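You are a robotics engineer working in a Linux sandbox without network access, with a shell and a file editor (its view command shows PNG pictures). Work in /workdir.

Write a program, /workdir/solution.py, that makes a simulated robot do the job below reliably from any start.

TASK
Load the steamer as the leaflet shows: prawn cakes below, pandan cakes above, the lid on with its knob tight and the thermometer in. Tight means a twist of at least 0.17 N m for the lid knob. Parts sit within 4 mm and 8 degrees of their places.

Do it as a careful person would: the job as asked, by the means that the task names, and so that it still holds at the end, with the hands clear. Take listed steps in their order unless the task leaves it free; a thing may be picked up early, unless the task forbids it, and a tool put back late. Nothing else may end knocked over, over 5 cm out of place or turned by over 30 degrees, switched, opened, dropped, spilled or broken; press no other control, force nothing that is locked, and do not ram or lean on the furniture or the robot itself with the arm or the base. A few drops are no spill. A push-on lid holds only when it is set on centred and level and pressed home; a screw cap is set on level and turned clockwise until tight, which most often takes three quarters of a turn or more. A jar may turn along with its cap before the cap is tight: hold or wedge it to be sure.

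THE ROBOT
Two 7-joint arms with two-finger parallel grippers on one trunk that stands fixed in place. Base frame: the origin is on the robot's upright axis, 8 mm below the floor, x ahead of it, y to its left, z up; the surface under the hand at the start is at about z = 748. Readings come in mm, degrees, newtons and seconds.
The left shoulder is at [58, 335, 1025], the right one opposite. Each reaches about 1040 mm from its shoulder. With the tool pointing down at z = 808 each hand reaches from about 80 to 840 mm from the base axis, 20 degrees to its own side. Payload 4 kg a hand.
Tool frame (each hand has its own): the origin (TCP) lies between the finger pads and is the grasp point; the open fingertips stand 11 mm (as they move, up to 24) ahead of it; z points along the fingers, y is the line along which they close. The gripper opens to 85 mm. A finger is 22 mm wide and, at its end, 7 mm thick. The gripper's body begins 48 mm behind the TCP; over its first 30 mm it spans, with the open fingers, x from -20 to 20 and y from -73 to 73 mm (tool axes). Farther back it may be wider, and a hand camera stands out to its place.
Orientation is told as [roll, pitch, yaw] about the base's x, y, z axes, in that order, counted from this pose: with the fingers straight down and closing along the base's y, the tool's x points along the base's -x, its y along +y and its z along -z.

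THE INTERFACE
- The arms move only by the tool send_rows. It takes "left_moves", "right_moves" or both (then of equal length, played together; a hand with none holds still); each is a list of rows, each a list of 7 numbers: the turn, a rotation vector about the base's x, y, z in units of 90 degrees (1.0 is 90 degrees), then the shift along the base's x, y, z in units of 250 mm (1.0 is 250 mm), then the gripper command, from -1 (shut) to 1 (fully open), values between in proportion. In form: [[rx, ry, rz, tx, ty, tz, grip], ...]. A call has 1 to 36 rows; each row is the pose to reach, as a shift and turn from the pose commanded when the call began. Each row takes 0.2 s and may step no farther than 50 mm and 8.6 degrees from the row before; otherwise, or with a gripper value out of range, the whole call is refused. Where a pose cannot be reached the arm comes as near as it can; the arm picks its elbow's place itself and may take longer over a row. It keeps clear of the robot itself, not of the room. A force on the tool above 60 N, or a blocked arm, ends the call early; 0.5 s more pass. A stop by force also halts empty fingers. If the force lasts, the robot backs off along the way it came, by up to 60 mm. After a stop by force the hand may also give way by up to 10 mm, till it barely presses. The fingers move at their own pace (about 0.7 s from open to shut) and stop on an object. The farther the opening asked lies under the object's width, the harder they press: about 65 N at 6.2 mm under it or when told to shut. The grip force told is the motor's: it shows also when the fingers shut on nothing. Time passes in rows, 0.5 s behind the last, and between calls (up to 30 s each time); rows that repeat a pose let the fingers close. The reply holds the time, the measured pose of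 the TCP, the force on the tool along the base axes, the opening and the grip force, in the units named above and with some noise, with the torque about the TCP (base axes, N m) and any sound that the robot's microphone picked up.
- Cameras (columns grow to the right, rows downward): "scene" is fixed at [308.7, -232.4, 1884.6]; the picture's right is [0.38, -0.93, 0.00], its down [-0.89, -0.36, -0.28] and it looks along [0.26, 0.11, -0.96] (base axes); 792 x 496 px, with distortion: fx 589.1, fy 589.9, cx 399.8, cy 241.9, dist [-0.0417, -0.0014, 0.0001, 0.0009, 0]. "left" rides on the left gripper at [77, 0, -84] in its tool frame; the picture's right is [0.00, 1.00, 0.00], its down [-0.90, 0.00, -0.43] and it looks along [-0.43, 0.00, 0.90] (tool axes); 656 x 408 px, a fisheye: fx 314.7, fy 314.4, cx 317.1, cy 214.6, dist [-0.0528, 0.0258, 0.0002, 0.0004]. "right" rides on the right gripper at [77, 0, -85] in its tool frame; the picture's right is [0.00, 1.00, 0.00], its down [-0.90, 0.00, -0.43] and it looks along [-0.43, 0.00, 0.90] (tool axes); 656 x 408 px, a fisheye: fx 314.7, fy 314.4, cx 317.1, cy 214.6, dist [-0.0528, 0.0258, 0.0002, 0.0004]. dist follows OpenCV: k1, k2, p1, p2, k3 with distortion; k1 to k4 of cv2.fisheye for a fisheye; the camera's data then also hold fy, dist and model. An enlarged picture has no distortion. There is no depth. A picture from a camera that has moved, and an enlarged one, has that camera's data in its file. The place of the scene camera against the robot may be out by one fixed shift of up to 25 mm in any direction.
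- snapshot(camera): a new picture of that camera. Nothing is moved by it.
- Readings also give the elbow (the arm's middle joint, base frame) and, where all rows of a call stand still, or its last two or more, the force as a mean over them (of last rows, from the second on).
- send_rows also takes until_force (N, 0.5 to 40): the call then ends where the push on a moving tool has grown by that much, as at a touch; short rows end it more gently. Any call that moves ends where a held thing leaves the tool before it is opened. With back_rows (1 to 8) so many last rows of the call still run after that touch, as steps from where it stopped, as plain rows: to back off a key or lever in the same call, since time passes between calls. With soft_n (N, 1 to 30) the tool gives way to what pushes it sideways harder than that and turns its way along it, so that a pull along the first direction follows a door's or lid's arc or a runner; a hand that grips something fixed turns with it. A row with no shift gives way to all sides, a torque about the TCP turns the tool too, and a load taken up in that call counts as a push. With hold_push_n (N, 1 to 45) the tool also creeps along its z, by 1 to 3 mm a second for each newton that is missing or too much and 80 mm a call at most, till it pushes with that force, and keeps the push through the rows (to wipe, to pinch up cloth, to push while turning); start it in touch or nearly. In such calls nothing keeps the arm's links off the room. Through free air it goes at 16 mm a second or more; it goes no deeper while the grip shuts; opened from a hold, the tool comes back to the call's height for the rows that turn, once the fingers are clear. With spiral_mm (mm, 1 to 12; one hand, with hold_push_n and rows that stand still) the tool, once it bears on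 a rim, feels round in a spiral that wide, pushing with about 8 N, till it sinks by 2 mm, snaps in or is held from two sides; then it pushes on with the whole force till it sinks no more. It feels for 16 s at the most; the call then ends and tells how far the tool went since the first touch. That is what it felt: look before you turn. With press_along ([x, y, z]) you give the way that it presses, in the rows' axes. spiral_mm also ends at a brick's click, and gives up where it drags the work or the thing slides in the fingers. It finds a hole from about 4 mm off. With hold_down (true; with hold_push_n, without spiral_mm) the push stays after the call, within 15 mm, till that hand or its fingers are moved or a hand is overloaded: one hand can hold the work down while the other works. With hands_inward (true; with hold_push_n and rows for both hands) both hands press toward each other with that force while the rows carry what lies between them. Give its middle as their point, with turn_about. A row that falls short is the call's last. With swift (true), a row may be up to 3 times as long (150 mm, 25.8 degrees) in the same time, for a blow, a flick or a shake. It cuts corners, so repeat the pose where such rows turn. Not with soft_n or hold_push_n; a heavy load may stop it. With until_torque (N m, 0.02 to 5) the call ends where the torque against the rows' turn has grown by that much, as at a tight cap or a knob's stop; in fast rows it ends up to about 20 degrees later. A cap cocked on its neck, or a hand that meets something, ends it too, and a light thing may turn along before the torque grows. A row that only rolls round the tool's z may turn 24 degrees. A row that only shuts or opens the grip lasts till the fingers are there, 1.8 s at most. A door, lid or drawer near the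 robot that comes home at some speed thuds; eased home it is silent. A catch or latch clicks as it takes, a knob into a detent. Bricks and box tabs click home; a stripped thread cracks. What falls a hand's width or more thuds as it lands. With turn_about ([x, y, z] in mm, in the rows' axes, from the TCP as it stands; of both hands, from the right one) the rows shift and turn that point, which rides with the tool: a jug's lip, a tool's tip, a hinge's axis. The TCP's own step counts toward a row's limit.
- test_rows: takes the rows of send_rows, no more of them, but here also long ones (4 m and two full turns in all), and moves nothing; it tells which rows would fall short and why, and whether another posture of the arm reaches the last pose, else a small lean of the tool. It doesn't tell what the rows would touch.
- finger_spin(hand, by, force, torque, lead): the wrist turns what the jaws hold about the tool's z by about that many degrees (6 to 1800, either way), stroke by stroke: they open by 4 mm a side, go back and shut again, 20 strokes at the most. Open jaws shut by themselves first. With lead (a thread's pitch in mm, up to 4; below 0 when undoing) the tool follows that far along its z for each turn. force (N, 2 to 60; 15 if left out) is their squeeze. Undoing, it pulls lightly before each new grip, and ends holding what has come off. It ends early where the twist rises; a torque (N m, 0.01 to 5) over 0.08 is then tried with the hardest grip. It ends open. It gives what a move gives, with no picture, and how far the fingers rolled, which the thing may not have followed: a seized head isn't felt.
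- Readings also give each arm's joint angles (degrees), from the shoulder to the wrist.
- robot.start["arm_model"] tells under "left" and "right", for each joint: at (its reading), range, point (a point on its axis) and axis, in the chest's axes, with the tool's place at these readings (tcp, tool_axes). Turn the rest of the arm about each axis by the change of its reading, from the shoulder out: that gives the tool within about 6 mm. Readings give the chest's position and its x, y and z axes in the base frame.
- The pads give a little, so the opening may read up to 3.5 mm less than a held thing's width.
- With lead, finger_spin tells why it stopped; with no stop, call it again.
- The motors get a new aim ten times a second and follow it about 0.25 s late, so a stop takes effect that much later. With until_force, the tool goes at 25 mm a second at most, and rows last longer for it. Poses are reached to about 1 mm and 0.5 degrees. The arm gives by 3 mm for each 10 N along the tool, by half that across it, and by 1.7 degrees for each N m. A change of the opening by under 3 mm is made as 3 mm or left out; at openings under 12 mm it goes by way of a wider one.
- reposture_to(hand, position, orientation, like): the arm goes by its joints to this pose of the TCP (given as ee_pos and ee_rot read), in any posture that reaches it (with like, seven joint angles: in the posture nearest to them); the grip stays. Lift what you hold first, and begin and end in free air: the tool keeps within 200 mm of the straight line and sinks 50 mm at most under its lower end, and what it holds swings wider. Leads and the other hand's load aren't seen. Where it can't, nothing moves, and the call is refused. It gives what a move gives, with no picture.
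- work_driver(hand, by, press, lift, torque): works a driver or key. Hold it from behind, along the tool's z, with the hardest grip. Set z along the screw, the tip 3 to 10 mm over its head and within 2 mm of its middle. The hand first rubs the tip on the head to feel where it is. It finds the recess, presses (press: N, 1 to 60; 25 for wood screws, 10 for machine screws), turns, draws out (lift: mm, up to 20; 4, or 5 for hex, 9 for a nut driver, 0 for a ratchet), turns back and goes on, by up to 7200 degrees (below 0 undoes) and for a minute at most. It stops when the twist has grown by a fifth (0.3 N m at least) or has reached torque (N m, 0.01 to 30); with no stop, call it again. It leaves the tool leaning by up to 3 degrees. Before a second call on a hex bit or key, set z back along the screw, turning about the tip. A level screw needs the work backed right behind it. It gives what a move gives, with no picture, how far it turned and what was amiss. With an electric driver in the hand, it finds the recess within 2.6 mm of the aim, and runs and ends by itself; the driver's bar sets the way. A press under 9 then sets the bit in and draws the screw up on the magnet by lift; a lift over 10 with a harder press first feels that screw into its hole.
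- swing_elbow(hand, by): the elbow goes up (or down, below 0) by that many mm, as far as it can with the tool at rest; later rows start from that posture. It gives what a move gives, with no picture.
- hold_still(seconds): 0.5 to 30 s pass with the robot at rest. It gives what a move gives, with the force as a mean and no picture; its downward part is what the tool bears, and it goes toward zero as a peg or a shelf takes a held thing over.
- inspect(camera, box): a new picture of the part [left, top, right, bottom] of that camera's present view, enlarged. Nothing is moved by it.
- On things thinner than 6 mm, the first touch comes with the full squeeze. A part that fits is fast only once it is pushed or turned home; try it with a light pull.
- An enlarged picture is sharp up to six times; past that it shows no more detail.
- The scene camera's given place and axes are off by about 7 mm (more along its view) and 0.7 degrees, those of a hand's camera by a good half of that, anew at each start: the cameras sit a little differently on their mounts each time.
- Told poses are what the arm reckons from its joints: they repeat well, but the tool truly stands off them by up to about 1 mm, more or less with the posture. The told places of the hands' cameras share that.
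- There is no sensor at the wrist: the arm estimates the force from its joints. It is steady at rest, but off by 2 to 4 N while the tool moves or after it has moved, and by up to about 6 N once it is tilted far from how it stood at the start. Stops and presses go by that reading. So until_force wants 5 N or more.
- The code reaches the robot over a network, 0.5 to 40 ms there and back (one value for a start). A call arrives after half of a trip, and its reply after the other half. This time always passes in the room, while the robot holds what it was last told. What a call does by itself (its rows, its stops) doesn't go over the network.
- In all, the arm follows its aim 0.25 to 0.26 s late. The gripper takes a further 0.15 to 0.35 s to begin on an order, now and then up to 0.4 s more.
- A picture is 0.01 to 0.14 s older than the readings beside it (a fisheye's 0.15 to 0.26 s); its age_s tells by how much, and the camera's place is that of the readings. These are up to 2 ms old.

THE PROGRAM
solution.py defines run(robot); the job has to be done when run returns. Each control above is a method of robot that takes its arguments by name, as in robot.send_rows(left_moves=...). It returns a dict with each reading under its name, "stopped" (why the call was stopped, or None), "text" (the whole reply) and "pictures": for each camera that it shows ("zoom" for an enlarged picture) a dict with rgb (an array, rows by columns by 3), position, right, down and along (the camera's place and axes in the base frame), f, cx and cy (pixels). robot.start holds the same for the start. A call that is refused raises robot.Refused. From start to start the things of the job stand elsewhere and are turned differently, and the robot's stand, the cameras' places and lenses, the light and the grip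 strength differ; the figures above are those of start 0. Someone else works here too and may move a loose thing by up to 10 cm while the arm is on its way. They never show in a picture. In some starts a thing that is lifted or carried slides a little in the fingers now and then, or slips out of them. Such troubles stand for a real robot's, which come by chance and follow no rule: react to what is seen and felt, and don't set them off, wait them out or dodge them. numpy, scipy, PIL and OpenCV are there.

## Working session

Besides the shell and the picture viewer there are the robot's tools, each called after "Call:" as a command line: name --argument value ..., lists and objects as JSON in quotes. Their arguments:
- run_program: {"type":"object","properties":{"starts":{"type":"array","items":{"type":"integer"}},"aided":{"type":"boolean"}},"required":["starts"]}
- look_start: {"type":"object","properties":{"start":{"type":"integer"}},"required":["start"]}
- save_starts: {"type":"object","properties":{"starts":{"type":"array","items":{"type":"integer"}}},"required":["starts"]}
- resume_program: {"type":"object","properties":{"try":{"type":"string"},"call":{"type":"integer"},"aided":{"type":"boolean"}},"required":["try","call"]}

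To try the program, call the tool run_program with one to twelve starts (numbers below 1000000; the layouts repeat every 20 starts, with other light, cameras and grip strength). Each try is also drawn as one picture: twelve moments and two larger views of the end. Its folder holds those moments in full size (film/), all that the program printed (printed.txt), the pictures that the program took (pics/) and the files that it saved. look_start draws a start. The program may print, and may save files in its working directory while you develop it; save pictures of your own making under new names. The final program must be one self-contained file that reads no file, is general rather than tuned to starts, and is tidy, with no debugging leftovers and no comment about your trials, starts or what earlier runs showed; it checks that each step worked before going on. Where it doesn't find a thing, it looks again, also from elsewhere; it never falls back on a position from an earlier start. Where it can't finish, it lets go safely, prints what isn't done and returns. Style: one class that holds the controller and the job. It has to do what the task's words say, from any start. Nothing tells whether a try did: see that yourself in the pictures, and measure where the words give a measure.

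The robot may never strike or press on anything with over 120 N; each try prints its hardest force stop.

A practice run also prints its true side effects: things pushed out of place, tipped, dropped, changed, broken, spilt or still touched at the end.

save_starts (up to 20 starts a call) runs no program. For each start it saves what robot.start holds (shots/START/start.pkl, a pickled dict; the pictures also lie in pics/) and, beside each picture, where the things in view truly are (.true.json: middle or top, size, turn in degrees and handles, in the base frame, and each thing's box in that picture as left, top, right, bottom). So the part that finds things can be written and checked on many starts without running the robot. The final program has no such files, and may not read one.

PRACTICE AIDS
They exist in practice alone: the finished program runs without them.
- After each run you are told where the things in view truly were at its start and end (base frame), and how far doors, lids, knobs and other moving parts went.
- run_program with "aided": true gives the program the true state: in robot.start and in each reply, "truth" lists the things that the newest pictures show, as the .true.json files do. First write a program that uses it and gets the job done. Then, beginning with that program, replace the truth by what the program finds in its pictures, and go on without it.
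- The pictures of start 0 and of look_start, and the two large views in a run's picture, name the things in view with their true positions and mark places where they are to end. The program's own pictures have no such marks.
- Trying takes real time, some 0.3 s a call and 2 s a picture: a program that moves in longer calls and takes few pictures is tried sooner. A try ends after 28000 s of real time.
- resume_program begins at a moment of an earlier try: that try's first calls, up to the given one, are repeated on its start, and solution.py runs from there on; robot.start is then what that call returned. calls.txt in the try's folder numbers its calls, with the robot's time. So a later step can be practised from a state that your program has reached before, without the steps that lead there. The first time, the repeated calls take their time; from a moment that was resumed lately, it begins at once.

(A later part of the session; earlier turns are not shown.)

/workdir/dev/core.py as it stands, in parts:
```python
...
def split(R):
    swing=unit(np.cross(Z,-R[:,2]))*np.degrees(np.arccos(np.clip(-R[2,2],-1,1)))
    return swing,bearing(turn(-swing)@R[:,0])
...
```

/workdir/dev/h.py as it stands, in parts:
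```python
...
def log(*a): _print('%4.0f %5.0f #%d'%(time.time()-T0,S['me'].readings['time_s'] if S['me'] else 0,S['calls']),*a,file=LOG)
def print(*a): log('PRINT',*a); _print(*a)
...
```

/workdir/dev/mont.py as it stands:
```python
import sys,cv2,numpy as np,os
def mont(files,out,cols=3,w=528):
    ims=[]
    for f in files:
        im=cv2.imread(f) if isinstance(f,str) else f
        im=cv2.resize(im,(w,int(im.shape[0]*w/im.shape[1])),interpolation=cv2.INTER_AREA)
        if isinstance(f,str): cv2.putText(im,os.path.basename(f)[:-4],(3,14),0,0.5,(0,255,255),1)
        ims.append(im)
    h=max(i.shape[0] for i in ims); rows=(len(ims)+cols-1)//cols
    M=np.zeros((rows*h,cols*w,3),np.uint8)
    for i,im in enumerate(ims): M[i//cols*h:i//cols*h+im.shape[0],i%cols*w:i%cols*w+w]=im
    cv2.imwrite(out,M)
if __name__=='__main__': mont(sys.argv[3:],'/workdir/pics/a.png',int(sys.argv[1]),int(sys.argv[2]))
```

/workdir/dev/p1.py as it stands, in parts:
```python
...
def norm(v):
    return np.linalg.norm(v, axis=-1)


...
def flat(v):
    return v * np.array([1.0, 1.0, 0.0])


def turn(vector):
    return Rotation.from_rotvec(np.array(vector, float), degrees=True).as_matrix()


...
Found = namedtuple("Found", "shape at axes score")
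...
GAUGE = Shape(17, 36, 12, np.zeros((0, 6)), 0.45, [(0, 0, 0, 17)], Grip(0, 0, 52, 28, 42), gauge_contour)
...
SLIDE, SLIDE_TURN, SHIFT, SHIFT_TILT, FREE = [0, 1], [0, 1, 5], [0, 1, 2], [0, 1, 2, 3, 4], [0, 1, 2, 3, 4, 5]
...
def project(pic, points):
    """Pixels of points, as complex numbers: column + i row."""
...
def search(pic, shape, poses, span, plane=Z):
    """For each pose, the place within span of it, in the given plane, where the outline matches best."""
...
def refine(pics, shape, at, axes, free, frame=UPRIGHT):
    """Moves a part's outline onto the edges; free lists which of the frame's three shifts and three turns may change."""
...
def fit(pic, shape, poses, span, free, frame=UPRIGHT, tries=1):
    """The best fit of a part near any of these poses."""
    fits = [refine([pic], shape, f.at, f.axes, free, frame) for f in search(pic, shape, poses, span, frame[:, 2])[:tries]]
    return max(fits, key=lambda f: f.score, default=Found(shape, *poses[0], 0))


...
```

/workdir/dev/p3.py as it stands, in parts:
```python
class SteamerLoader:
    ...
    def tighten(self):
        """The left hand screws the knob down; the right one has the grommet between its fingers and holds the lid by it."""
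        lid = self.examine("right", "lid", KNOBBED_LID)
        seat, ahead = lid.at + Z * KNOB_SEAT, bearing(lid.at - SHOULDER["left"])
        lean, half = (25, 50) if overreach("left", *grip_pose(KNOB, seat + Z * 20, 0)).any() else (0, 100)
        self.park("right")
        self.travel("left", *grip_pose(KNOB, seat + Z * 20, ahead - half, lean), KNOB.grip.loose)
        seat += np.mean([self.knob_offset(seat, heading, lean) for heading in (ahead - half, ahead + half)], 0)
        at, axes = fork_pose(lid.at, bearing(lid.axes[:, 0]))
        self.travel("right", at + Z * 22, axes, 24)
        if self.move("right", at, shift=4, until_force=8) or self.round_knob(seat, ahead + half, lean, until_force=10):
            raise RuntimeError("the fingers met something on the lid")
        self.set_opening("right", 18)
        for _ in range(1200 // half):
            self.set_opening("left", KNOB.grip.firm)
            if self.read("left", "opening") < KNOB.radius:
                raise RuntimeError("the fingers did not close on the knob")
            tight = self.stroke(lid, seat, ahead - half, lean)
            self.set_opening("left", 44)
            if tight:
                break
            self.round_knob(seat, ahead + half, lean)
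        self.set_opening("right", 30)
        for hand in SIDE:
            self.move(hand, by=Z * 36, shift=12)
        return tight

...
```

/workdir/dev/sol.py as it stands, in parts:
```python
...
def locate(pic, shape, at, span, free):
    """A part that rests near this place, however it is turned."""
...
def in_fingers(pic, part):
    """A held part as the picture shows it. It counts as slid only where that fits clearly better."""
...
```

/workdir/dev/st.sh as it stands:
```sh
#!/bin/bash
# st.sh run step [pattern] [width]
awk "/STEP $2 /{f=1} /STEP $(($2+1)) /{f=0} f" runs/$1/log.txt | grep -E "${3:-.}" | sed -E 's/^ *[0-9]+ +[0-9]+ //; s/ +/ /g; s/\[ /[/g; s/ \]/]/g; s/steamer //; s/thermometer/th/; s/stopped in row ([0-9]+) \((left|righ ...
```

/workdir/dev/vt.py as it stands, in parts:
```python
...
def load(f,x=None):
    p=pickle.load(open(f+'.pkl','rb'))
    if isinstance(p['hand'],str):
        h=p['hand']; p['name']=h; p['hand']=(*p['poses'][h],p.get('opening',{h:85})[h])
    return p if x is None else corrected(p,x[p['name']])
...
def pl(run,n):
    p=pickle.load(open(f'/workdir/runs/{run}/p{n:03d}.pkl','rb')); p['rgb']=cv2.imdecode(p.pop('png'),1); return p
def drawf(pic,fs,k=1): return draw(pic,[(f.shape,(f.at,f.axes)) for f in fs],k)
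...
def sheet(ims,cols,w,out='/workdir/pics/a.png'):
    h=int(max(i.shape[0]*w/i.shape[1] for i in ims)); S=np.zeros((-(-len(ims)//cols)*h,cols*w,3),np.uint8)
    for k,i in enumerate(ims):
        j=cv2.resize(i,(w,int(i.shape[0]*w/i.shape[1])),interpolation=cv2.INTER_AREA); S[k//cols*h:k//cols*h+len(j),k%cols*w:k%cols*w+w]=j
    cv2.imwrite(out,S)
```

```bash
cd /workdir && dev/st.sh 023_start0 9 . 230 | grep -v "PIC" | sed -E 's/round_knob/rk/' | awk 'NR<16 || /Setback|60 N/' ; dev/st.sh 023_start0 9 . 230 | grep -B6 -m1 "passed its" ; echo; dev/st.sh 023_start13 9 . 230 | sed -E 's/round_knob/rk/; s/\[[^]]*\] h/h/' | tail -22
```

```text
#157 STEP 9 tighten
#158 r travel<look_down [610 -35.3 1069.9] h29 l25 e [-0.5 -0.4 0.3] 0.4 F [0.7 1.5 0.5] M-0.08 o 85.1 0.1 j [19 27 -16 73 10 56 -7] 
#159 locate look_closely lid [638.8 -19.9 891.9] yaw -92.8 tilt 0.2 score 0.86 ERR [-0.2 0.2 -0.1] yaw 0.2 ttilt 0
#160 r travel<park [519.6 -431.6 988.5] h-0 l0 e [-0.4 -0.6 0.2] 0.2 F [0.7 0.8 0.6] M-0.02 o 85.1 0.1 j [-17 25 -6 86 3 70 10] 
#161 l travel<tighten [638 -14 990.1] h-81 l25 e [0.1 0 -0.1] 0.2 F [0.5 0.6 0] M-0.03 o 48.4 0.1 j [12 46 -22 57 -6 66 58] 
#162 l rk<knob_offset [638 -13.9 990.4] h-81 l25 e [0.1 0.1 0.2] 0.2 F [0.3 0.7 0.1] M-0.02 o 48.4 0.0 j [12 45 -22 57 -6 66 58] GIVE [-0.5 -0.9] -1.1 S0
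#163 fit knob_offset lid knob [638.6 -20.6 936.8] yaw 0.0 tilt 0.0 score 0.90 ERR [-0.4 -0.6 0.8] yaw 0.0 ttilt 0
#164 l rk<knob_offset [632.9 -21.9 990.4] h19 l25 e [-0.3 -0.2 0.2] 0.3 F [-1.1 -1.2 -0.4] M-0.10 o 48.4 0.0 j [52 44 25 59 3 65 -56] GIVE [-0.5 -0.9] 0.3 S0
#165 fit knob_offset lid knob [638.7 -21.2 936.8] yaw 0.0 tilt 0.0 score 0.97 ERR [-0.3 -1.2 0.8] yaw 0.0 ttilt 0
#166 r travel<tighten [635.2 -88.8 963.2] h-93 l55 e [-0.2 -0.3 -0.4] 0.3 F [-0.3 1.1 0.3] M-0.06 o 24.0 0.0 j [-6 47 -9 78 -54 66 -65] 
#167 r move<tighten [634.8 -88.7 941.5] h-93 l55 e [-0.6 -0.2 -0.1] 0.3 F [0.9 1 0.1] M0.11 o 24.0 0.0 j [-6 48 -10 79 -55 65 -62] 
#168 l rk<tighten [632.5 -22.4 969.7] h19 l25 e [-0.6 0.4 -0.5] 0.2 F [-0.1 -1.1 -1] M0.00 o 48.4 0.1 j [52 45 25 61 3 62 -56] GIVE [-0.7 -0.2] 0.8 S0
#169 r move<set_opening [634.7 -88.7 941.6] h-93 l55 e [-0.7 -0.2 -0] 0.3 F [0.8 0.9 0.1] M0.11 o 18.0 0.2 j [-6 48 -10 79 -55 65 -62] 
#170 l move<set_opening [632.4 -22.3 970.2] h19 l25 e [-0.7 0.5 -0] 0.2 F [-0.4 -0.6 -1] M0.00 o 34.3 65.1 j [52 45 25 61 3 62 -56] 
#171 l rk<stroke [637.9 -15.5 969.8] h-81 l25 e [0.1 -0.4 3.6] 0.2 F [-0.6 0.2 4.1] M-0.11 o 34.3 64.6 j [10 47 -24 59 -4 62 57] GIVE [-0.8 -0.3] 0.7 S0
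#195 l rk<stroke [633.1 -18.1 968.2] h-29 l25 e [-4.7 -3 0.6] 57.5 F [1.5 0 0.1] M-0.19 o 34.3 63.1 j [33 36 2 76 1 44 -4] stopped in row 12 (left hand): the force on the tool passed its limit at 60 N (the readings are fro
#268 l rk<turn_by [633.9 -18.4 966.7] h-28 l26 e [0.4 -0.7 0.5] 0.8 F [-1.1 -0.1 -3.1] M-0.04 o 34.3 64.4 j [32 36 0 77 3 42 -6] stopped in row 1 (left hand): the force on the tool passed its limit at 60 N (the readings ar
#268 PRINT Setback: stopped in row 1 (left hand): the force on the tool passed its limit at 60 N (the readings are from after the stop); the commanded pose is now the measured one
#268 TRACE ['persist', 'tighten', 'stroke', 'turn_by', 'rk', 'play', 'play'] stopped in row 1 (left hand): the force on the tool passed its limit at 60 N (the readings are from after the stop); the commanded pose is now th
#270 TRACE ['persist', 'tighten', 'stroke', 'turn_by', 'rk', 'play', 'play'] stopped in row 1 (left hand): the force on the tool passed its limit at 60 N (the readings are from after the stop); the commanded pose is now th
#189 l round_knob<tighten [632.7 -23.1 969.1] h19 l25 e [-0.4 -0.3 0.2] 0.2 F [-0.5 -0.3 -2.4] M-0.17 o 44.4 0.0 j [52 45 24 60 4 62 -57] GIVE [-0.7 -0.2] 0.3 S500
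#190 l move<set_opening [632.7 -22.9 969.2] h19 l25 e [-0.4 -0.1 0.3] 0.2 F [-0.6 -0.1 -2] M-0.16 o 34.3 64.5 j [52 45 24 61 4 62 -56] 
#191 l round_knob<stroke [637 -15.3 969] h-81 l25 e [-0.8 -0.2 1.1] 0.3 F [0 -1.3 1.8] M0.00 o 34.3 64.7 j [10 47 -26 60 -2 62 56] GIVE [-0.7 -0.3] 0.4 S500
#192 l move<set_opening [638.1 -14.7 967.5] h-81 l25 e [0.3 0.4 -0.4] 0.3 F [-0.6 2.6 -0.3] M0.03 o 44.0 0.1 j [10 47 -26 59 -2 63 57] 
#193 l round_knob<tighten [633.1 -22.6 967.9] h19 l25 e [0 0.2 -0.7] 0.1 F [-0.2 0.4 -0.9] M-0.06 o 44.0 0.1 j [52 45 24 61 4 62 -57] GIVE [-0.7 -0.2] 0.3 S600
#194 l move<set_opening [632.8 -22.8 968.2] h19 l25 e [-0.3 -0 -0.4] 0.1 F [0.1 0.2 -0.4] M-0.06 o 34.3 62.5 j [52 45 24 61 4 62 -57] 
#195 l round_knob<stroke [633.1 -18.1 968.2] h-29 l25 e [-4.7 -3 0.6] 57.5 F [1.5 0 0.1] M-0.19 o 34.3 63.1 j [33 36 2 76 1 44 -4] stopped in row 12 (left hand): the force on the tool passed its limit at 60 N (the readings are fro

#191 l rk<turn_by h56 l0 e [-0.7 -0.3 0.1] 0.1 F [-0.9 1.6 -2.8] M-0.04 o 34.4 64.5 j [63 53 74 68 -50 90 -56] GIVE [0.3 0.1] -1.0 S1402
#192 l rk<turn_by h52 l0 e [-0.3 0.3 0.2] 0.2 F [-2.6 1.2 -3.6] M0.00 o 34.4 64.9 j [63 53 73 68 -50 90 -53] GIVE [0.3 0] -0.9 S1406
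#193 l rk<turn_by h48 l0 e [0.2 -0 -0.6] 0.4 F [0.1 2.6 -1.4] M-0.11 o 34.4 64.8 j [63 52 72 68 -49 89 -49] GIVE [-0.5 0.3] -2.7 S1410
#194 l rk<turn_by h45 l0 e [0.2 0.2 -0.6] 0.3 F [0.7 1.3 -1.7] M0.12 o 34.4 65.0 j [63 52 72 69 -49 90 -45] GIVE [-0.4 0.5] -3.5 S1414
#195 l rk<turn_by h41 l0 e [0.4 -0.2 -0.5] 0.4 F [-1.6 1.5 -2.2] M0.39 o 34.4 64.1 j [62 52 71 68 -49 89 -42] GIVE [-0.4 0.1] -3.6 S1418
#196 l rk<turn_by h38 l0 e [0.4 0.1 -0.5] 0.6 F [-0.4 1.4 -3] M0.28 o 34.4 64.9 j [62 52 70 69 -48 89 -39] GIVE [-0.6 0.6] -3.6 S1421
#197 l rk<turn_by h35 l0 e [0.9 -0.3 -0.6] 0.5 F [1 1.9 -2.4] M0.01 o 34.4 65.0 j [62 52 70 68 -47 88 -37] GIVE [-0.7 0.4] -4.1 S1424
#198 l rk<turn_by h31 l0 e [1 -0.5 -0.6] 0.6 F [1.6 0.5 -2.1] M0.22 o 34.4 64.2 j [62 51 69 68 -47 88 -34] GIVE [-1 0.5] -4.5 S1428
#199 l rk<turn_by h29 l0 e [1.1 -0.5 -0.6] 0.6 F [1.9 0.8 -2.6] M0.33 o 34.4 64.5 j [62 51 68 69 -46 88 -31] GIVE [-1 0.7] -4.6 S1431
#200 l rk<turn_by h26 l0 e [1.3 -0.5 -0.6] 0.6 F [3.3 2.3 -1.7] M0.33 o 34.4 64.2 j [62 51 68 68 -46 87 -29] GIVE [-1.4 1] -5.1 S1434
#201 l rk<turn_by h23 l0 e [0.9 -0.2 -0.4] 0.5 F [3.9 0.2 -2.5] M0.28 o 34.4 65.2 j [62 50 67 68 -45 87 -26] GIVE [-1.8 1] -4.6 S1437
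#202 l rk<turn_by h21 l0 e [1.5 -0.1 -0.6] 0.6 F [5.4 -0.8 -2.6] M0.25 o 34.4 64.8 j [62 51 68 69 -46 87 -24] GIVE [-2.8 1.6] -5.3 S1439
#203 r move<set_opening h-90 l55 e [-4.1 1.4 -0.1] 0.9 F [-0.1 2.1 2] M-0.30 o 21.8 0.0 j [1 40 -6 98 -64 60 -51] 
#204 l rk<turn_by h21 l0 e [-0.8 -0.4 -0.4] 0.3 F [0.2 1.7 -2.1] M0.19 o 34.4 64.8 j [62 51 68 69 -46 87 -24] GIVE [-4.2 1.4] -0.1 S1441
#205 r move<set_opening h-90 l55 e [-4.2 1.4 -0.1] 0.9 F [-0.1 2 2] M-0.30 o 25.9 0.1 j [1 40 -6 98 -64 60 -51] 
#206 l rk<turn_by h21 l0 e [-0.6 -0.3 -0.8] 0.3 F [-0.4 0.7 -3.2] M0.01 o 34.4 64.8 j [62 51 68 68 -46 87 -24] GIVE [-4.1 1.4] -0.1 S1441
#207 r move<set_opening h-90 l55 e [-4.1 1.4 -0.2] 1.1 F [-0.2 2.1 2.1] M-0.30 o 30.0 0.0 j [1 40 -6 98 -64 60 -51] 
#208 l rk<turn_by h21 l0 e [-0.6 -0.4 -0.4] 0.3 F [-0.4 0.8 -3.1] M0.00 o 34.4 64.6 j [62 51 68 68 -46 87 -24] GIVE [-4.1 1.4] -0.1 S1441
#209 l move<set_opening h21 l0 e [-0.3 -0.5 -0.3] 0.3 F [-0.7 1.5 -1.9] M-0.09 o 44.4 0.0 j [62 51 68 68 -46 88 -24] 
#210 r move<set_opening h-90 l55 e [-4.2 1.4 -0.1] 1.1 F [0 2.1 2.1] M-0.29 o 30.0 0.1 j [1 40 -6 98 -64 60 -51] 
#211 l move<tighten h21 l0 e [0.3 0.3 0.5] 0.3 F [-0.5 0.5 -2.7] M0.17 o 44.4 0.0 j [61 48 68 64 -44 92 -26] 
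#212 r move<tighten h-90 l55 e [-0.4 0 0.6] 0.3 F [-0.4 2.7 0.4] M-0.40 o 30.0 0.1 j [1 36 -5 96 -62 62 -56] 
```

```bash
cd /workdir && for s in 0 1 5 14 17 18; do echo == $s; dev/st.sh 023_start$s 11 "travel<grasp|travel<set_d|travel<insert|in_fing|steady|<seat|gauge_in|fit grasp|PRINT" 190 | grep -v "PIC\|TRACE"| sed -E 's/ F \[[^]]*\] M[-0-9.]+//; s/ j \[.*\]//' | cut -c1-118 | (if [ $s = 17 ]; then tail -9; else head -16; fi); done
```

```text
== 0
#313 r travel<grasp [757.5 -508.1 807.3] h40 l45 e [-0.1 0.1 -0.7] 0.3 o 52.4 0.0 
#314 fit grasp th [790.4 -479.5 754.3] yaw -140.0 tilt 180.0 score 0.89 ERR [-0.6 0.5 0.3] yaw 0.0 ttilt 180
#319 r travel<set_down [540 -495.3 805.1] h30 l45 e [0.1 -0.5 -0.2] 0.1 o 34.1 39.4 
#345 r travel<grasp [502.4 -521.1 820.9] h30 l25 e [0 0.4 -0.6] 0.3 o 52.4 0.1 
#346 fit grasp th [526.7 -511.6 765.3] yaw -172.0 tilt 90.0 score 0.59 ERR [1.6 -2.9 1.3] yaw 0.0 ttilt 90
#351 r travel<insert_gauge [625.3 -85.5 982.8] h-132 l65 e [0.3 -0.4 -0.5] 0.2 o 32.8 35.4 
#352 fit in_fingers th [633.9 -75.3 976.9] yaw -132.0 tilt 0.3 score 0.80 ERR [-0.1 -0.4 -0.1] yaw 0.0 ttilt 0
#352 fit in_fingers th [633.9 -75.3 976.9] yaw -132.0 tilt 0.3 score 0.80 ERR [-0.1 -0.4 -0.1] yaw 0.0 ttilt 0
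#353 fit steady_top lid [630.3 -33.7 892.3] yaw -96.8 tilt 0.0 score 0.13 ERR [-8.7 -12.7 0.3] yaw 0.2 ttilt 0
#353 PRINT Setback: the is not where it was
#358 r travel<set_down [543.1 -428.3 1025.4] h88 l116 e [18.2 76.2 242.7] 61.2 o 32.8 35.4 ['right hand out of reach, 
#358 PRINT Setback: row 1 steps farther than a row can; nothing moved
#360 r travel<set_down [540.4 -434.6 1025.6] h91 l105 e [22.6 85.1 238.5] 198.3 o 32.8 35.2 ['right hand out of reach,
#360 PRINT Setback: row 1 steps farther than a row can; nothing moved
#361 r travel<set_down [515.3 -520.2 870] h141 l114 e [-1.2 -0.3 80.9] 0.7 o 32.8 34.7 stopped in row 35 (right hand):
#361 PRINT Setback: stopped in row 35 (right hand): the arm was blocked; the commanded pose is now the measured one
== 1
#247 r travel<grasp [611.1 -690.9 795.6] h20 l45 e [-0.2 0.8 -0.2] 0.5 o 52.5 0.1 
#248 fit grasp th [651.8 -677.1 742.2] yaw -161.3 tilt 180.0 score 0.84 ERR [-0.2 -1.1 1.2] yaw 0.0 ttilt 180
#253 r travel<set_down [634.2 -282.7 795.9] h60 l37 e [-0.4 0.9 0.2] 0.6 o 33.9 21.8 
#265 r travel<grasp [606.2 -337.8 796.9] h-122 l45 e [-0.6 0.1 -0.1] 0.7 o 51.9 0.0 
#266 fit grasp th [626 -304.1 753.2] yaw 66.0 tilt 90.0 score 0.43 ERR [-2.5 -5.1 1.2] yaw 0.0 ttilt 90
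#272 r travel<insert_gauge [545.3 -155.1 974.7] h59 l45 e [0.1 0.4 -0.1] 0.3 o 33.1 21.2 
#273 fit in_fingers th [550.1 -145.8 962] yaw 60.2 tilt 4.1 score 0.75 ERR [-0.3 -1.7 2] yaw 0.0 ttilt 0
#273 fit in_fingers th [551.1 -144.2 952.9] yaw 60.0 tilt 1.1 score 0.79 ERR [1.3 1 -7.1] yaw 0.0 ttilt 0
#274 fit steady_top lid [549.9 -92.3 880.2] yaw -91.5 tilt 0.0 score 0.57 ERR [-0.1 -1.3 1.2] yaw 0.5 ttilt 0
#276 r move<seat [544.2 -155.6 967.8] h59 l49 e [-0.2 1 0.6] 0.3 o 33.1 21.1 
#277 r move<seat [544.1 -155.7 962.1] h59 l49 e [-0.3 0.9 30.9] 0.4 o 33.1 22.0 TOUCH
#278 r move<seat [544.1 -156 966.4] h59 l49 e [0 -0.3 0.3] 0.1 o 33.1 21.8 
#279 r move<seat [545.8 -156.9 967] h59 l49 e [-0.1 -0.3 -0.2] 0.3 o 33.1 21.4 
#280 r move<seat [546.2 -156.8 962.2] h59 l49 e [0.3 -0.2 31] 0.2 o 33.1 21.3 TOUCH
#281 r move<seat [545.9 -157 966.3] h59 l49 e [-0.3 -0.2 0.1] 0.1 o 33.1 22.1 
#282 r move<seat [544.3 -155.8 967.2] h59 l49 e [-0.8 -0.5 0] 0.8 o 33.1 21.6 
== 5
#260 r travel<grasp [502.7 -227 812.9] h-28 l15 e [0 -0.3 -0.1] 0.4 o 52.5 0.0 
#261 fit grasp th [488.8 -219.2 753.1] yaw 154.0 tilt 90.0 score 0.76 ERR [0.3 1.3 0.1] yaw 0.0 ttilt 90
#266 r travel<insert_gauge [586.4 -25.1 969.4] h106 l75 e [0.8 -1 -0.1] 0.3 o 33.2 24.6 
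#267 fit in_fingers th [581.4 -11.2 965.5] yaw 108.1 tilt 0.2 score 0.85 ERR [0.4 0.9 0.5] yaw 0.0 ttilt 0
#267 fit in_fingers th [581.4 -11.2 965.5] yaw 108.1 tilt 0.2 score 0.85 ERR [0.4 0.9 0.5] yaw 0.0 ttilt 0
#268 fit steady_top lid [577.4 43.3 880.1] yaw -85.4 tilt 0.0 score 0.74 ERR [0.4 -0.7 -0.9] yaw 0.6 ttilt 0
#270 r move<seat [586.3 -24.9 959.2] h106 l75 e [-0.1 -0 0.1] 0.3 o 33.2 24.5 
#271 r move<seat [587.2 -25.3 926.4] h106 l75 e [0.8 -0.4 3.3] 0.3 o 33.2 24.9 
#275 fit gauge_in th [582.1 -11.7 920.9] yaw 0.0 tilt 0.0 score 0.72 ERR [0.1 0.3 -1.1] yaw 0.0 ttilt 0
#276 PRINT The is loaded.
== 14
#241 r travel<grasp [474.1 -143.7 798.6] h124 l37 e [-0.7 0.1 0] 0.1 o 51.8 0.0 
#242 fit grasp th [494.7 -173 749.1] yaw 128.5 tilt 62.0 score 0.81 ERR [-0.1 2.7 1] yaw 0.0 ttilt 62
#247 r travel<insert_gauge [580.1 44.1 973.5] h57 l25 e [-0.2 0.5 0] 0.2 o 32.6 39.9 
#248 fit in_fingers th [583 49.5 958.6] yaw 60.0 tilt 0.9 score 0.78 ERR [0.9 -0.8 0.6] yaw 0.0 ttilt 4
#248 fit in_fingers th [580.9 47.6 949.4] yaw 60.4 tilt 6.7 score 0.82 ERR [-2 -3.9 -8.5] yaw 0.0 ttilt 4
#249 fit steady_top lid [575.4 104.5 875.3] yaw -82.0 tilt 0.0 score 0.71 ERR [0.4 0.5 0.3] yaw 1.0 ttilt 0
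#251 r move<seat [579.6 44.1 965.4] h57 l26 e [-0.3 0.7 0.3] 0.2 o 32.6 39.6 
#252 r move<seat [580.3 44.3 958.3] h57 l26 e [0.4 0.9 29.2] 0.1 o 32.6 39.2 TOUCH
#253 r move<seat [580 43.8 963.3] h57 l26 e [-0.3 -0.5 1] 0.0 o 32.6 40.3 
#254 r move<seat [580.8 43.1 965.4] h57 l26 e [-0.6 -0.3 0.3] 0.1 o 32.6 39.5 
#255 r move<seat [581.1 43.2 931.4] h57 l26 e [-0.3 -0.2 2.3] 0.1 o 32.6 39.8 
#259 fit gauge_in th [583.1 50 915.7] yaw 0.0 tilt 0.0 score 0.66 ERR [0.1 1 -0.3] yaw 0.0 ttilt 0
#260 PRINT The is loaded.
== 17
#296 fit grasp th [784.5 -604.1 754.1] yaw -22.2 tilt 62.0 score 0.83 ERR [1.2 0.9 1] yaw 0.0 ttilt 62
#301 r travel<insert_gauge [570.9 -112.6 968.6] h110 l75 e [0.7 0.5 -0.5] 0.2 o 32.9 25.4 ['hardest press of base, tru
#302 fit in_fingers th [567 -100.6 961.6] yaw 108.0 tilt 4.8 score 0.76 ERR [0.4 0.2 0.7] yaw 0.0 ttilt 5
#302 fit in_fingers th [567 -100.6 961.6] yaw 108.0 tilt 4.8 score 0.76 ERR [0.4 0.2 0.7] yaw 0.0 ttilt 5
#303 fit steady_top lid [563.2 -48.1 880.3] yaw -86.1 tilt 0.0 score 0.71 ERR [1.2 -3.1 0.3] yaw -0.1 ttilt 0
#305 r move<seat [571.9 -112.5 961.4] h110 l79 e [1.1 0.7 0.2] 0.1 o 32.9 25.4
#306 r move<seat [571.7 -112.7 927.3] h110 l79 e [0.9 0.5 2.1] 0.1 o 32.9 25.2
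#310 fit gauge_in th [568 -100.4 921.1] yaw 0.0 tilt 0.0 score 0.76 ERR [-0 -0.4 0.1] yaw 0.0 ttilt 0
#311 PRINT The is loaded.
== 18
#314 r travel<grasp [507.6 -642.4 824.9] h4 l7 e [-0.2 0.2 0.1] 0.4 o 52.5 0.1 
#315 fit grasp th [499.4 -643 763.2] yaw 3.5 tilt 62.0 score 0.88 ERR [0.2 0.2 0.2] yaw 0.0 ttilt 62
#320 r travel<insert_gauge [446.6 -182.7 982.6] h84 l55 e [0 0.2 0.4] 0.6 o 32.8 37.6 
#321 fit in_fingers th [448.3 -170.7 974] yaw 83.7 tilt 0.4 score 0.84 ERR [0.4 0.3 0] yaw 0.0 ttilt 0
#321 fit in_fingers th [448.9 -167.7 966.3] yaw 83.7 tilt 4.4 score 0.83 ERR [1.1 4.5 -7.6] yaw 0.0 ttilt 0
#322 fit steady_top lid [454.5 -118.2 889.4] yaw -96.8 tilt 0.0 score 0.64 ERR [0.5 -2.2 0.4] yaw 1.2 ttilt 0
#324 r move<seat [446.6 -182.9 972.4] h84 l55 e [0.1 0.1 -0.7] 0.5 o 32.8 37.6 
#325 r move<seat [446.3 -183 938.8] h84 l55 e [-0.2 0 1.7] 0.4 o 32.8 37.9 TOUCH
#329 fit gauge_in th [448 -170 927] yaw 0.0 tilt 0.0 score 0.77 ERR [-0 1 -3] yaw 0.0 ttilt 0
#330 PRINT The is loaded.
```

```bash
cd /workdir/dev && cat > ts.py <<'E'
import sys,pickle,re
for run in sys.argv[1:]:
    print('==',run); last=None; step=0; known={}
    for l in open(f'/workdir/runs/{run}/log.txt'):
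        if ' STEP ' in l: step=int(l.split('STEP')[1].split()[0])
        if ' PIC ' in l and step>=3:
            n=int(l.split('PIC')[1].split()[0]); T=pickle.load(open(f'/workdir/runs/{run}/p{n:03d}.pkl','rb'))['truth'] or []
            for t in T:
                if t['name']=='steamer pot': known[0]=t
            if 0 not in known: continue
            p=known[0]['centre']
            for t in T:
                if t['name'] in('steamer tier','steamer lid') and abs(t['centre'][0]-p[0])+abs(t['centre'][1]-p[1])<25:
                    for k,z in((1,53),(2,91),(3,132)):
                        if abs(t['centre'][2]-p[2]-z)<4: known[k]=t
            y=known[0]['yaw']
            s='%d %d %d'%(p[0],p[1],y)+''.join(' | %d %d %d°'%(t['centre'][0]-p[0],t['centre'][1]-p[1],(t['yaw']-y+18)%36-18) for k,t in sorted(known.items()) if k)
            if s!=last: print(step,n,l.split()[2],l.split()[-1][:12],s)
            last=s
E
python3 ts.py 023_start{0,1,5,14,9}
```

```text
== 023_start0
3 29 #62 look_closely 639 -21 -94
3 33 #78 look_closely 639 -21 -94 | 0 1 0°
5 38 #97 look_closely 639 -21 -94 | 0 1 0° | 1 0 0°
7 44 #117 look_closely 640 -20 -93 | 0 0 -1° | 0 -1 0° | -1 -2 -4°
7 46 #125 regard 640 -20 -93 | 0 0 -1° | -1 -2 0° | -1 -2 -4°
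7 47 #131 look_closely 640 -20 -93 | 0 0 -1° | -1 -1 0° | 0 0 0°
8 57 #156 look_closely 640 -20 -93 | 0 0 -1° | -1 -1 0° | -1 0 0°
9 62 #277 look_closely 639 -20 -93 | 0 1 -1° | -1 0 -3° | 0 -1 -3°
10 65 #303 look_closely 639 -20 -94 | 0 1 0° | -1 0 -2° | 0 -1 -3°
== 023_start1
3 22 #48 look_closely 549 -92 -89
3 26 #64 look_closely 549 -92 -89 | 1 0 -1°
5 31 #83 look_closely 549 -92 -89 | 1 0 -1° | 2 0 -1°
7 39 #107 look_closely 549 -92 -89 | 1 0 -1° | 2 0 -1° | 1 1 -4°
7 41 #115 regard 549 -92 -89 | 1 0 -1° | 2 1 -1° | 1 1 -4°
7 42 #121 look_closely 549 -92 -89 | 1 0 -1° | 2 0 0° | 1 1 -1°
8 52 #146 look_closely 549 -92 -89 | 1 0 -1° | 2 0 0° | 1 2 -1°
10 57 #233 look_closely 549 -92 -89 | 0 1 -1° | 1 1 -1° | 1 1 -3°
11 74 #296 gauge_in 549 -92 -89 | 0 1 -1° | 1 2 -1° | 2 3 -2°
== 023_start5
3 22 #51 look_closely 575 46 -88
3 26 #67 look_closely 575 46 -88 | 2 -2 2°
5 31 #87 look_closely 575 46 -88 | 2 -2 2° | 3 -2 2°
7 44 #126 look_closely 575 46 -88 | 2 -2 2° | 3 -2 2° | 2 -2 0°
8 54 #151 look_closely 575 46 -88 | 2 -2 2° | 3 -2 2° | 2 -1 0°
10 59 #236 look_closely 575 46 -88 | 2 -1 1° | 1 -1 -1° | 3 -1 -4°
10 60 #246 look_closely 575 46 -88 | 1 -1 1° | 2 -1 -6° | 2 -2 2°
== 023_start14
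3 22 #51 look_closely 575 102 -84
3 26 #67 look_closely 575 102 -84 | 1 0 1°
5 31 #86 look_closely 575 102 -84 | 1 0 1° | 0 0 1°
7 37 #106 look_closely 575 102 -84 | 1 0 1° | 0 0 1° | 0 2 1°
8 47 #131 look_closely 575 102 -84 | 1 0 1° | 0 3 1° | -1 3 1°
10 52 #217 look_closely 575 104 -83 | -2 1 0° | -2 0 7° | -2 1 -1°
10 53 #227 look_closely 574 104 -83 | -1 1 0° | 0 0 4° | 1 0 0°
11 65 #259 gauge_in 574 104 -83 | -1 1 0° | 0 1 4° | 2 1 0°
== 023_start9
3 22 #48 look_closely 606 -67 -85
3 26 #64 look_closely 606 -67 -85 | 0 -2 1°
5 31 #83 look_closely 606 -67 -85 | 0 -2 1° | 0 -3 1°
7 38 #105 look_closely 606 -67 -85 | 0 -2 1° | 0 -2 1° | 0 -3 14°
7 41 #119 look_closely 606 -67 -85 | 0 -2 1° | 0 -2 1° | 0 -3 2°
8 51 #144 look_closely 606 -67 -85 | 0 -2 1° | 0 -2 1° | -1 -2 2°
10 56 #244 look_closely 606 -68 -85 | -1 -2 -2° | 0 -2 -3° | -1 -1 -8°
10 57 #254 look_closely 606 -68 -85 | -1 -2 -2° | -1 -2 -3° | -1 -1 1°
```

```bash
cd /workdir/dev && cat > g1.py <<'E'
from vt import *
import re
def cases(pat='../runs/023*'):
    for f in sorted(glob.glob(pat)):
        run=f.split('/')[2]; n=None; first=None
        for l in open(f+'/log.txt'):
            if ' PIC ' in l: n=int(l.split('PIC')[1].split()[0])
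            if 'locate look_closely thermometer' in l: first=(n,np.array(re.search(r'ter \[(.*?)\]',l).group(1).split(),float))
            if 'fit grasp thermometer' in l: yield run,first[0],first[1],n
if __name__=='__main__':
  ims=[]
  for run,n,at,m in cases():
    p,p2,q=pl(run,n),pl(run,n+1),pl(run,m); g=locate(p,GAUGE,flat(at)+Z*p['table'],25,FREE)
    j=refine([p,p2],GAUGE,g.at,g.axes,SLIDE_TURN)
    a=fit(q,GAUGE,[(g.at,g.axes)],8,SLIDE_TURN); b=fit(q,GAUGE,[(g.at,g.axes)],2,SLIDE)
    print(run,n,m,'%.2f %.2f'%(g.score,j.score),j.at-g.at,'| %.2f'%a.score,a.at-g.at,'| %.2f'%b.score,b.at-g.at)
    if a.score<.6 and len(ims)<12 and (run!='023_start9' or n<66): ims+=[drawf(p,[g]),drawf(p2,[g]),drawf(q,[g])]
  ims=[i[len(i)//6:-len(i)//6,i.shape[1]//6:-i.shape[1]//6] for i in ims]
  sheet(ims,6,230)
E
python3 g1.py
```

```text
023_start0 68 71 0.95 0.86 [-0.18 -0.08  0.  ] | 0.89 [-0.76  0.5   0.  ] | 0.89 [-0.76  0.5   0.  ]
023_start0 80 83 0.75 0.49 [-0.01  0.04  0.  ] | 0.66 [-2.11  3.4   0.  ] | 0.57 [-0.27  0.22  0.  ]
023_start0 134 137 0.55 0.51 [ 0.09 -0.15  0.  ] | 0.31 [ 5.32 -3.65 -0.  ] | 0.23 [ 1.18 -2.53 -0.  ]
023_start1 62 65 0.96 0.81 [-0.06  0.12  0.  ] | 0.85 [-0.72 -0.37  0.  ] | 0.84 [-0.72 -0.37  0.  ]
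023_start1 67 70 0.54 0.59 [-0.01  0.32  0.  ] | 0.50 [-3.32 -0.75  0.  ] | 0.42 [-2.69 -0.27  0.  ]
023_start13 58 61 0.79 0.64 [-0.04  0.05  0.  ] | 0.82 [0.07 0.03 0.  ] | 0.83 [0.07 0.03 0.  ]
023_start13 63 66 0.59 0.40 [0.33 0.06 0.  ] | 0.44 [ 3.73  1.51 -0.  ] | 0.39 [ 0.66  0.92 -0.  ]
023_start13 81 84 0.60 0.47 [0.2  0.16 0.  ] | 0.45 [-2.98 -4.39  0.  ] | 0.45 [-2.96 -4.29  0.  ]
023_start13 86 89 0.79 0.60 [-0.07  0.11  0.  ] | 0.41 [-3.73 -5.64  0.  ] | 0.37 [-3.44 -6.64  0.  ]
023_start13 93 96 0.75 0.72 [-0.23  0.1   0.  ] | 0.81 [-0.01  1.25  0.  ] | 0.80 [0.08 1.26 0.  ]
023_start14 58 61 0.74 0.70 [0.13 0.09 0.  ] | 0.81 [-1.04  1.68 -0.  ] | 0.80 [-1.22  1.47 -0.  ]
023_start17 63 66 0.68 0.46 [-0.02  0.07  0.  ] | 0.84 [-0.81 -1.74  0.  ] | 0.83 [-0.75 -1.62  0.  ]
023_start17 78 81 0.83 0.76 [0.09 0.06 0.  ] | 0.83 [ 0.95 -0.49 -0.  ] | 0.82 [ 0.91 -0.64 -0.  ]
023_start18 91 94 0.80 0.66 [-0.03 -0.    0.  ] | 0.88 [-0.81  0.21 -0.  ] | 0.88 [-0.81  0.19 -0.  ]
023_start5 65 68 0.56 0.51 [-0.03  0.09  0.  ] | 0.76 [-0.59  0.56  0.  ] | 0.69 [-0.53  0.85  0.  ]
023_start9 61 64 0.73 0.62 [-0.25 -0.09  0.  ] | 0.40 [-7.56 -6.92  0.  ] | 0.33 [-5.21 -5.03  0.  ]
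023_start9 66 69 0.71 0.64 [-0.35 -0.03  0.  ] | 0.49 [-2.51 -5.04 -0.  ] | 0.46 [-2.54 -5.17 -0.  ]
023_start9 71 74 0.68 0.63 [-0.38 -0.04  0.  ] | 0.42 [-6.04 -5.8   0.  ] | 0.34 [-4.13 -4.67  0.  ]
023_start9 76 79 0.70 0.54 [ 0.24 -0.09  0.  ] | 0.83 [-0.18 -0.76  0.  ] | 0.83 [-0.19 -0.77  0.  ]
023_start9 81 84 0.73 0.59 [-0.2  -0.09  0.  ] | 0.46 [-3.05 -4.66 -0.  ] | 0.47 [-2.98 -4.69 -0.  ]
023_start9 86 89 0.77 0.47 [-0.01 -0.    0.  ] | 0.56 [-2.92 -4.2   0.  ] | 0.46 [-2.94 -3.54  0.  ]
```

View /workdir/pics/a.png

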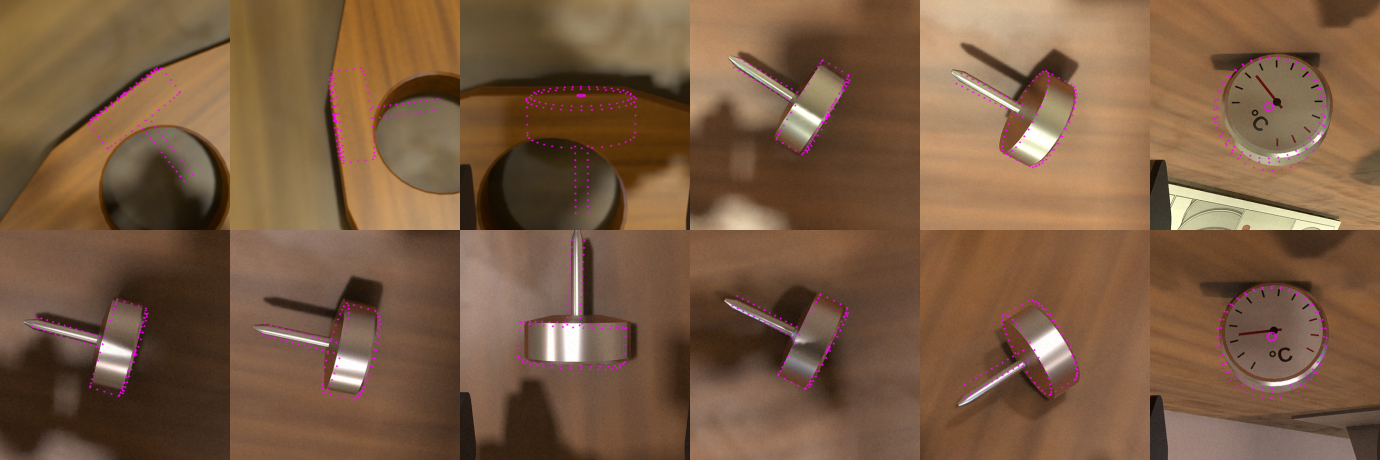

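```bash
cd /workdir/dev && cat > a.py <<'E'
from vt import *
ims=[]
for run,n in (('023_start13',66),('023_start13',84),('023_start5',69),('023_start13',67),('023_start1',65),('023_start9',64)):
    p=pl(run,n); t=[t for t in p['truth'] if t['name']=='thermometer'][0]; print(run,n,t['centre'],t['size'],t['foot_top_z'],t['yaw'],t['tilt'],p['table'],p['rgb'].shape,'px/mm %.1f'%(p['f']/norm(p['position']-t['centre'])))
    if p['held']: g=in_fingers(p,Found(GAUGE,*p['held'],1))
    elif t['tilt']==180: g=fit(p,GAUGE,[(np.array(t['centre'])-Z*15,UPRIGHT)],4,SHIFT)
    else:
        ax=turn(Z*(t['yaw']-90))@turn(Y*90); at=t['centre']-15*ax[:,2]; g=fit(p,GAUGE,[(at,ax)],3,SHIFT_TILT,ax if n!=66 else UPRIGHT)
    print('   ',g.score,g.at+15*g.axes[:,2]-t['centre'])
    im=drawf(p,[g],2); u=2*project(p,g.at+10*g.axes[:,2]); h=int(2*30*p['f']/norm(p['position']-g.at)); im=np.pad(im,((h,h),(h,h),(0,0))); ims.append(im[int(u.imag):int(u.imag)+2*h,int(u.real):int(u.real)+2*h])
for n in range(61,66): print([ (t['centre'],t['yaw']) for t in pl('023_start9',n)['truth'] if t['name']=='thermometer'],[ (t['centre'],t['yaw']) for t in pl('023_start13',n+2)['truth'] if t['name']=='thermometer'],[ (t['centre'],t['yaw']) for t in pl('023_start13',n+20)['truth'] if t['name']=='thermometer'])
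sheet(ims,3,420)
E
python3 a.py
```

```text
023_start13 66 [617.0, -180.0, 761.0] [34.0, 34.0, 42.0] [737.0, 785.0] -180.0 90 744.8514842327539 (656, 656, 3) px/mm 5.9
    0.4921103585498344 [ 3.72  0.43 -9.31]
023_start13 84 [821.0, -394.0, 761.0] [34.0, 34.0, 42.0] [740.0, 782.0] 149.0 90 744.8514842327539 (656, 656, 3) px/mm 5.5
    0.8586634287713528 [-0.28 -0.21 -0.75]
023_start5 69 [581.0, -12.0, 950.0] [34.0, 34.0, 42.0] [928.0, 971.0] 63.0 0 736.1395318007322 (656, 656, 3) px/mm 6.3
    0.851340306991625 [0.36 0.87 0.5 ]
023_start13 67 [539.0, -28.0, 959.0] [34.0, 34.0, 42.0] [938.0, 981.0] 15.0 1 744.8514842327539 (656, 656, 3) px/mm 6.9
    0.7136744058595866 [-1.05 -0.1  -0.11]
023_start1 65 [652.0, -676.0, 756.0] [34.0, 34.0, 42.0] [735.0, 777.0] 143.0 180 736.1905288781483 (656, 656, 3) px/mm 6.6
    0.8482680190305132 [-0.07 -1.05  0.67]
023_start9 64 [862.0, -385.0, 755.0] [34.0, 34.0, 42.0] [731.0, 779.0] -23.0 90 739.6370379259879 (656, 656, 3) px/mm 6.0
    0.8417519026353287 [-2.16 -0.99 -2.37]
[([862.0, -385.0, 755.0], -23.0)] [([617.0, -180.0, 761.0], -180.0)] [([821.0, -394.0, 761.0], 149.0)]
[([862.0, -385.0, 755.0], -23.0)] [([617.0, -180.0, 761.0], -180.0)] [([821.0, -394.0, 761.0], 149.0)]
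[([862.0, -385.0, 755.0], -23.0)] [([617.0, -180.0, 761.0], -180.0)] [([821.0, -394.0, 761.0], 149.0)]
[([862.0, -385.0, 755.0], -23.0)] [([617.0, -180.0, 761.0], -180.0)] [([821.0, -394.0, 761.0], 149.0)]
[([862.0, -385.0, 755.0], -23.0)] [([539.0, -28.0, 959.0], 15.0)] [([824.0, -389.0, 761.0], 153.0)]
```

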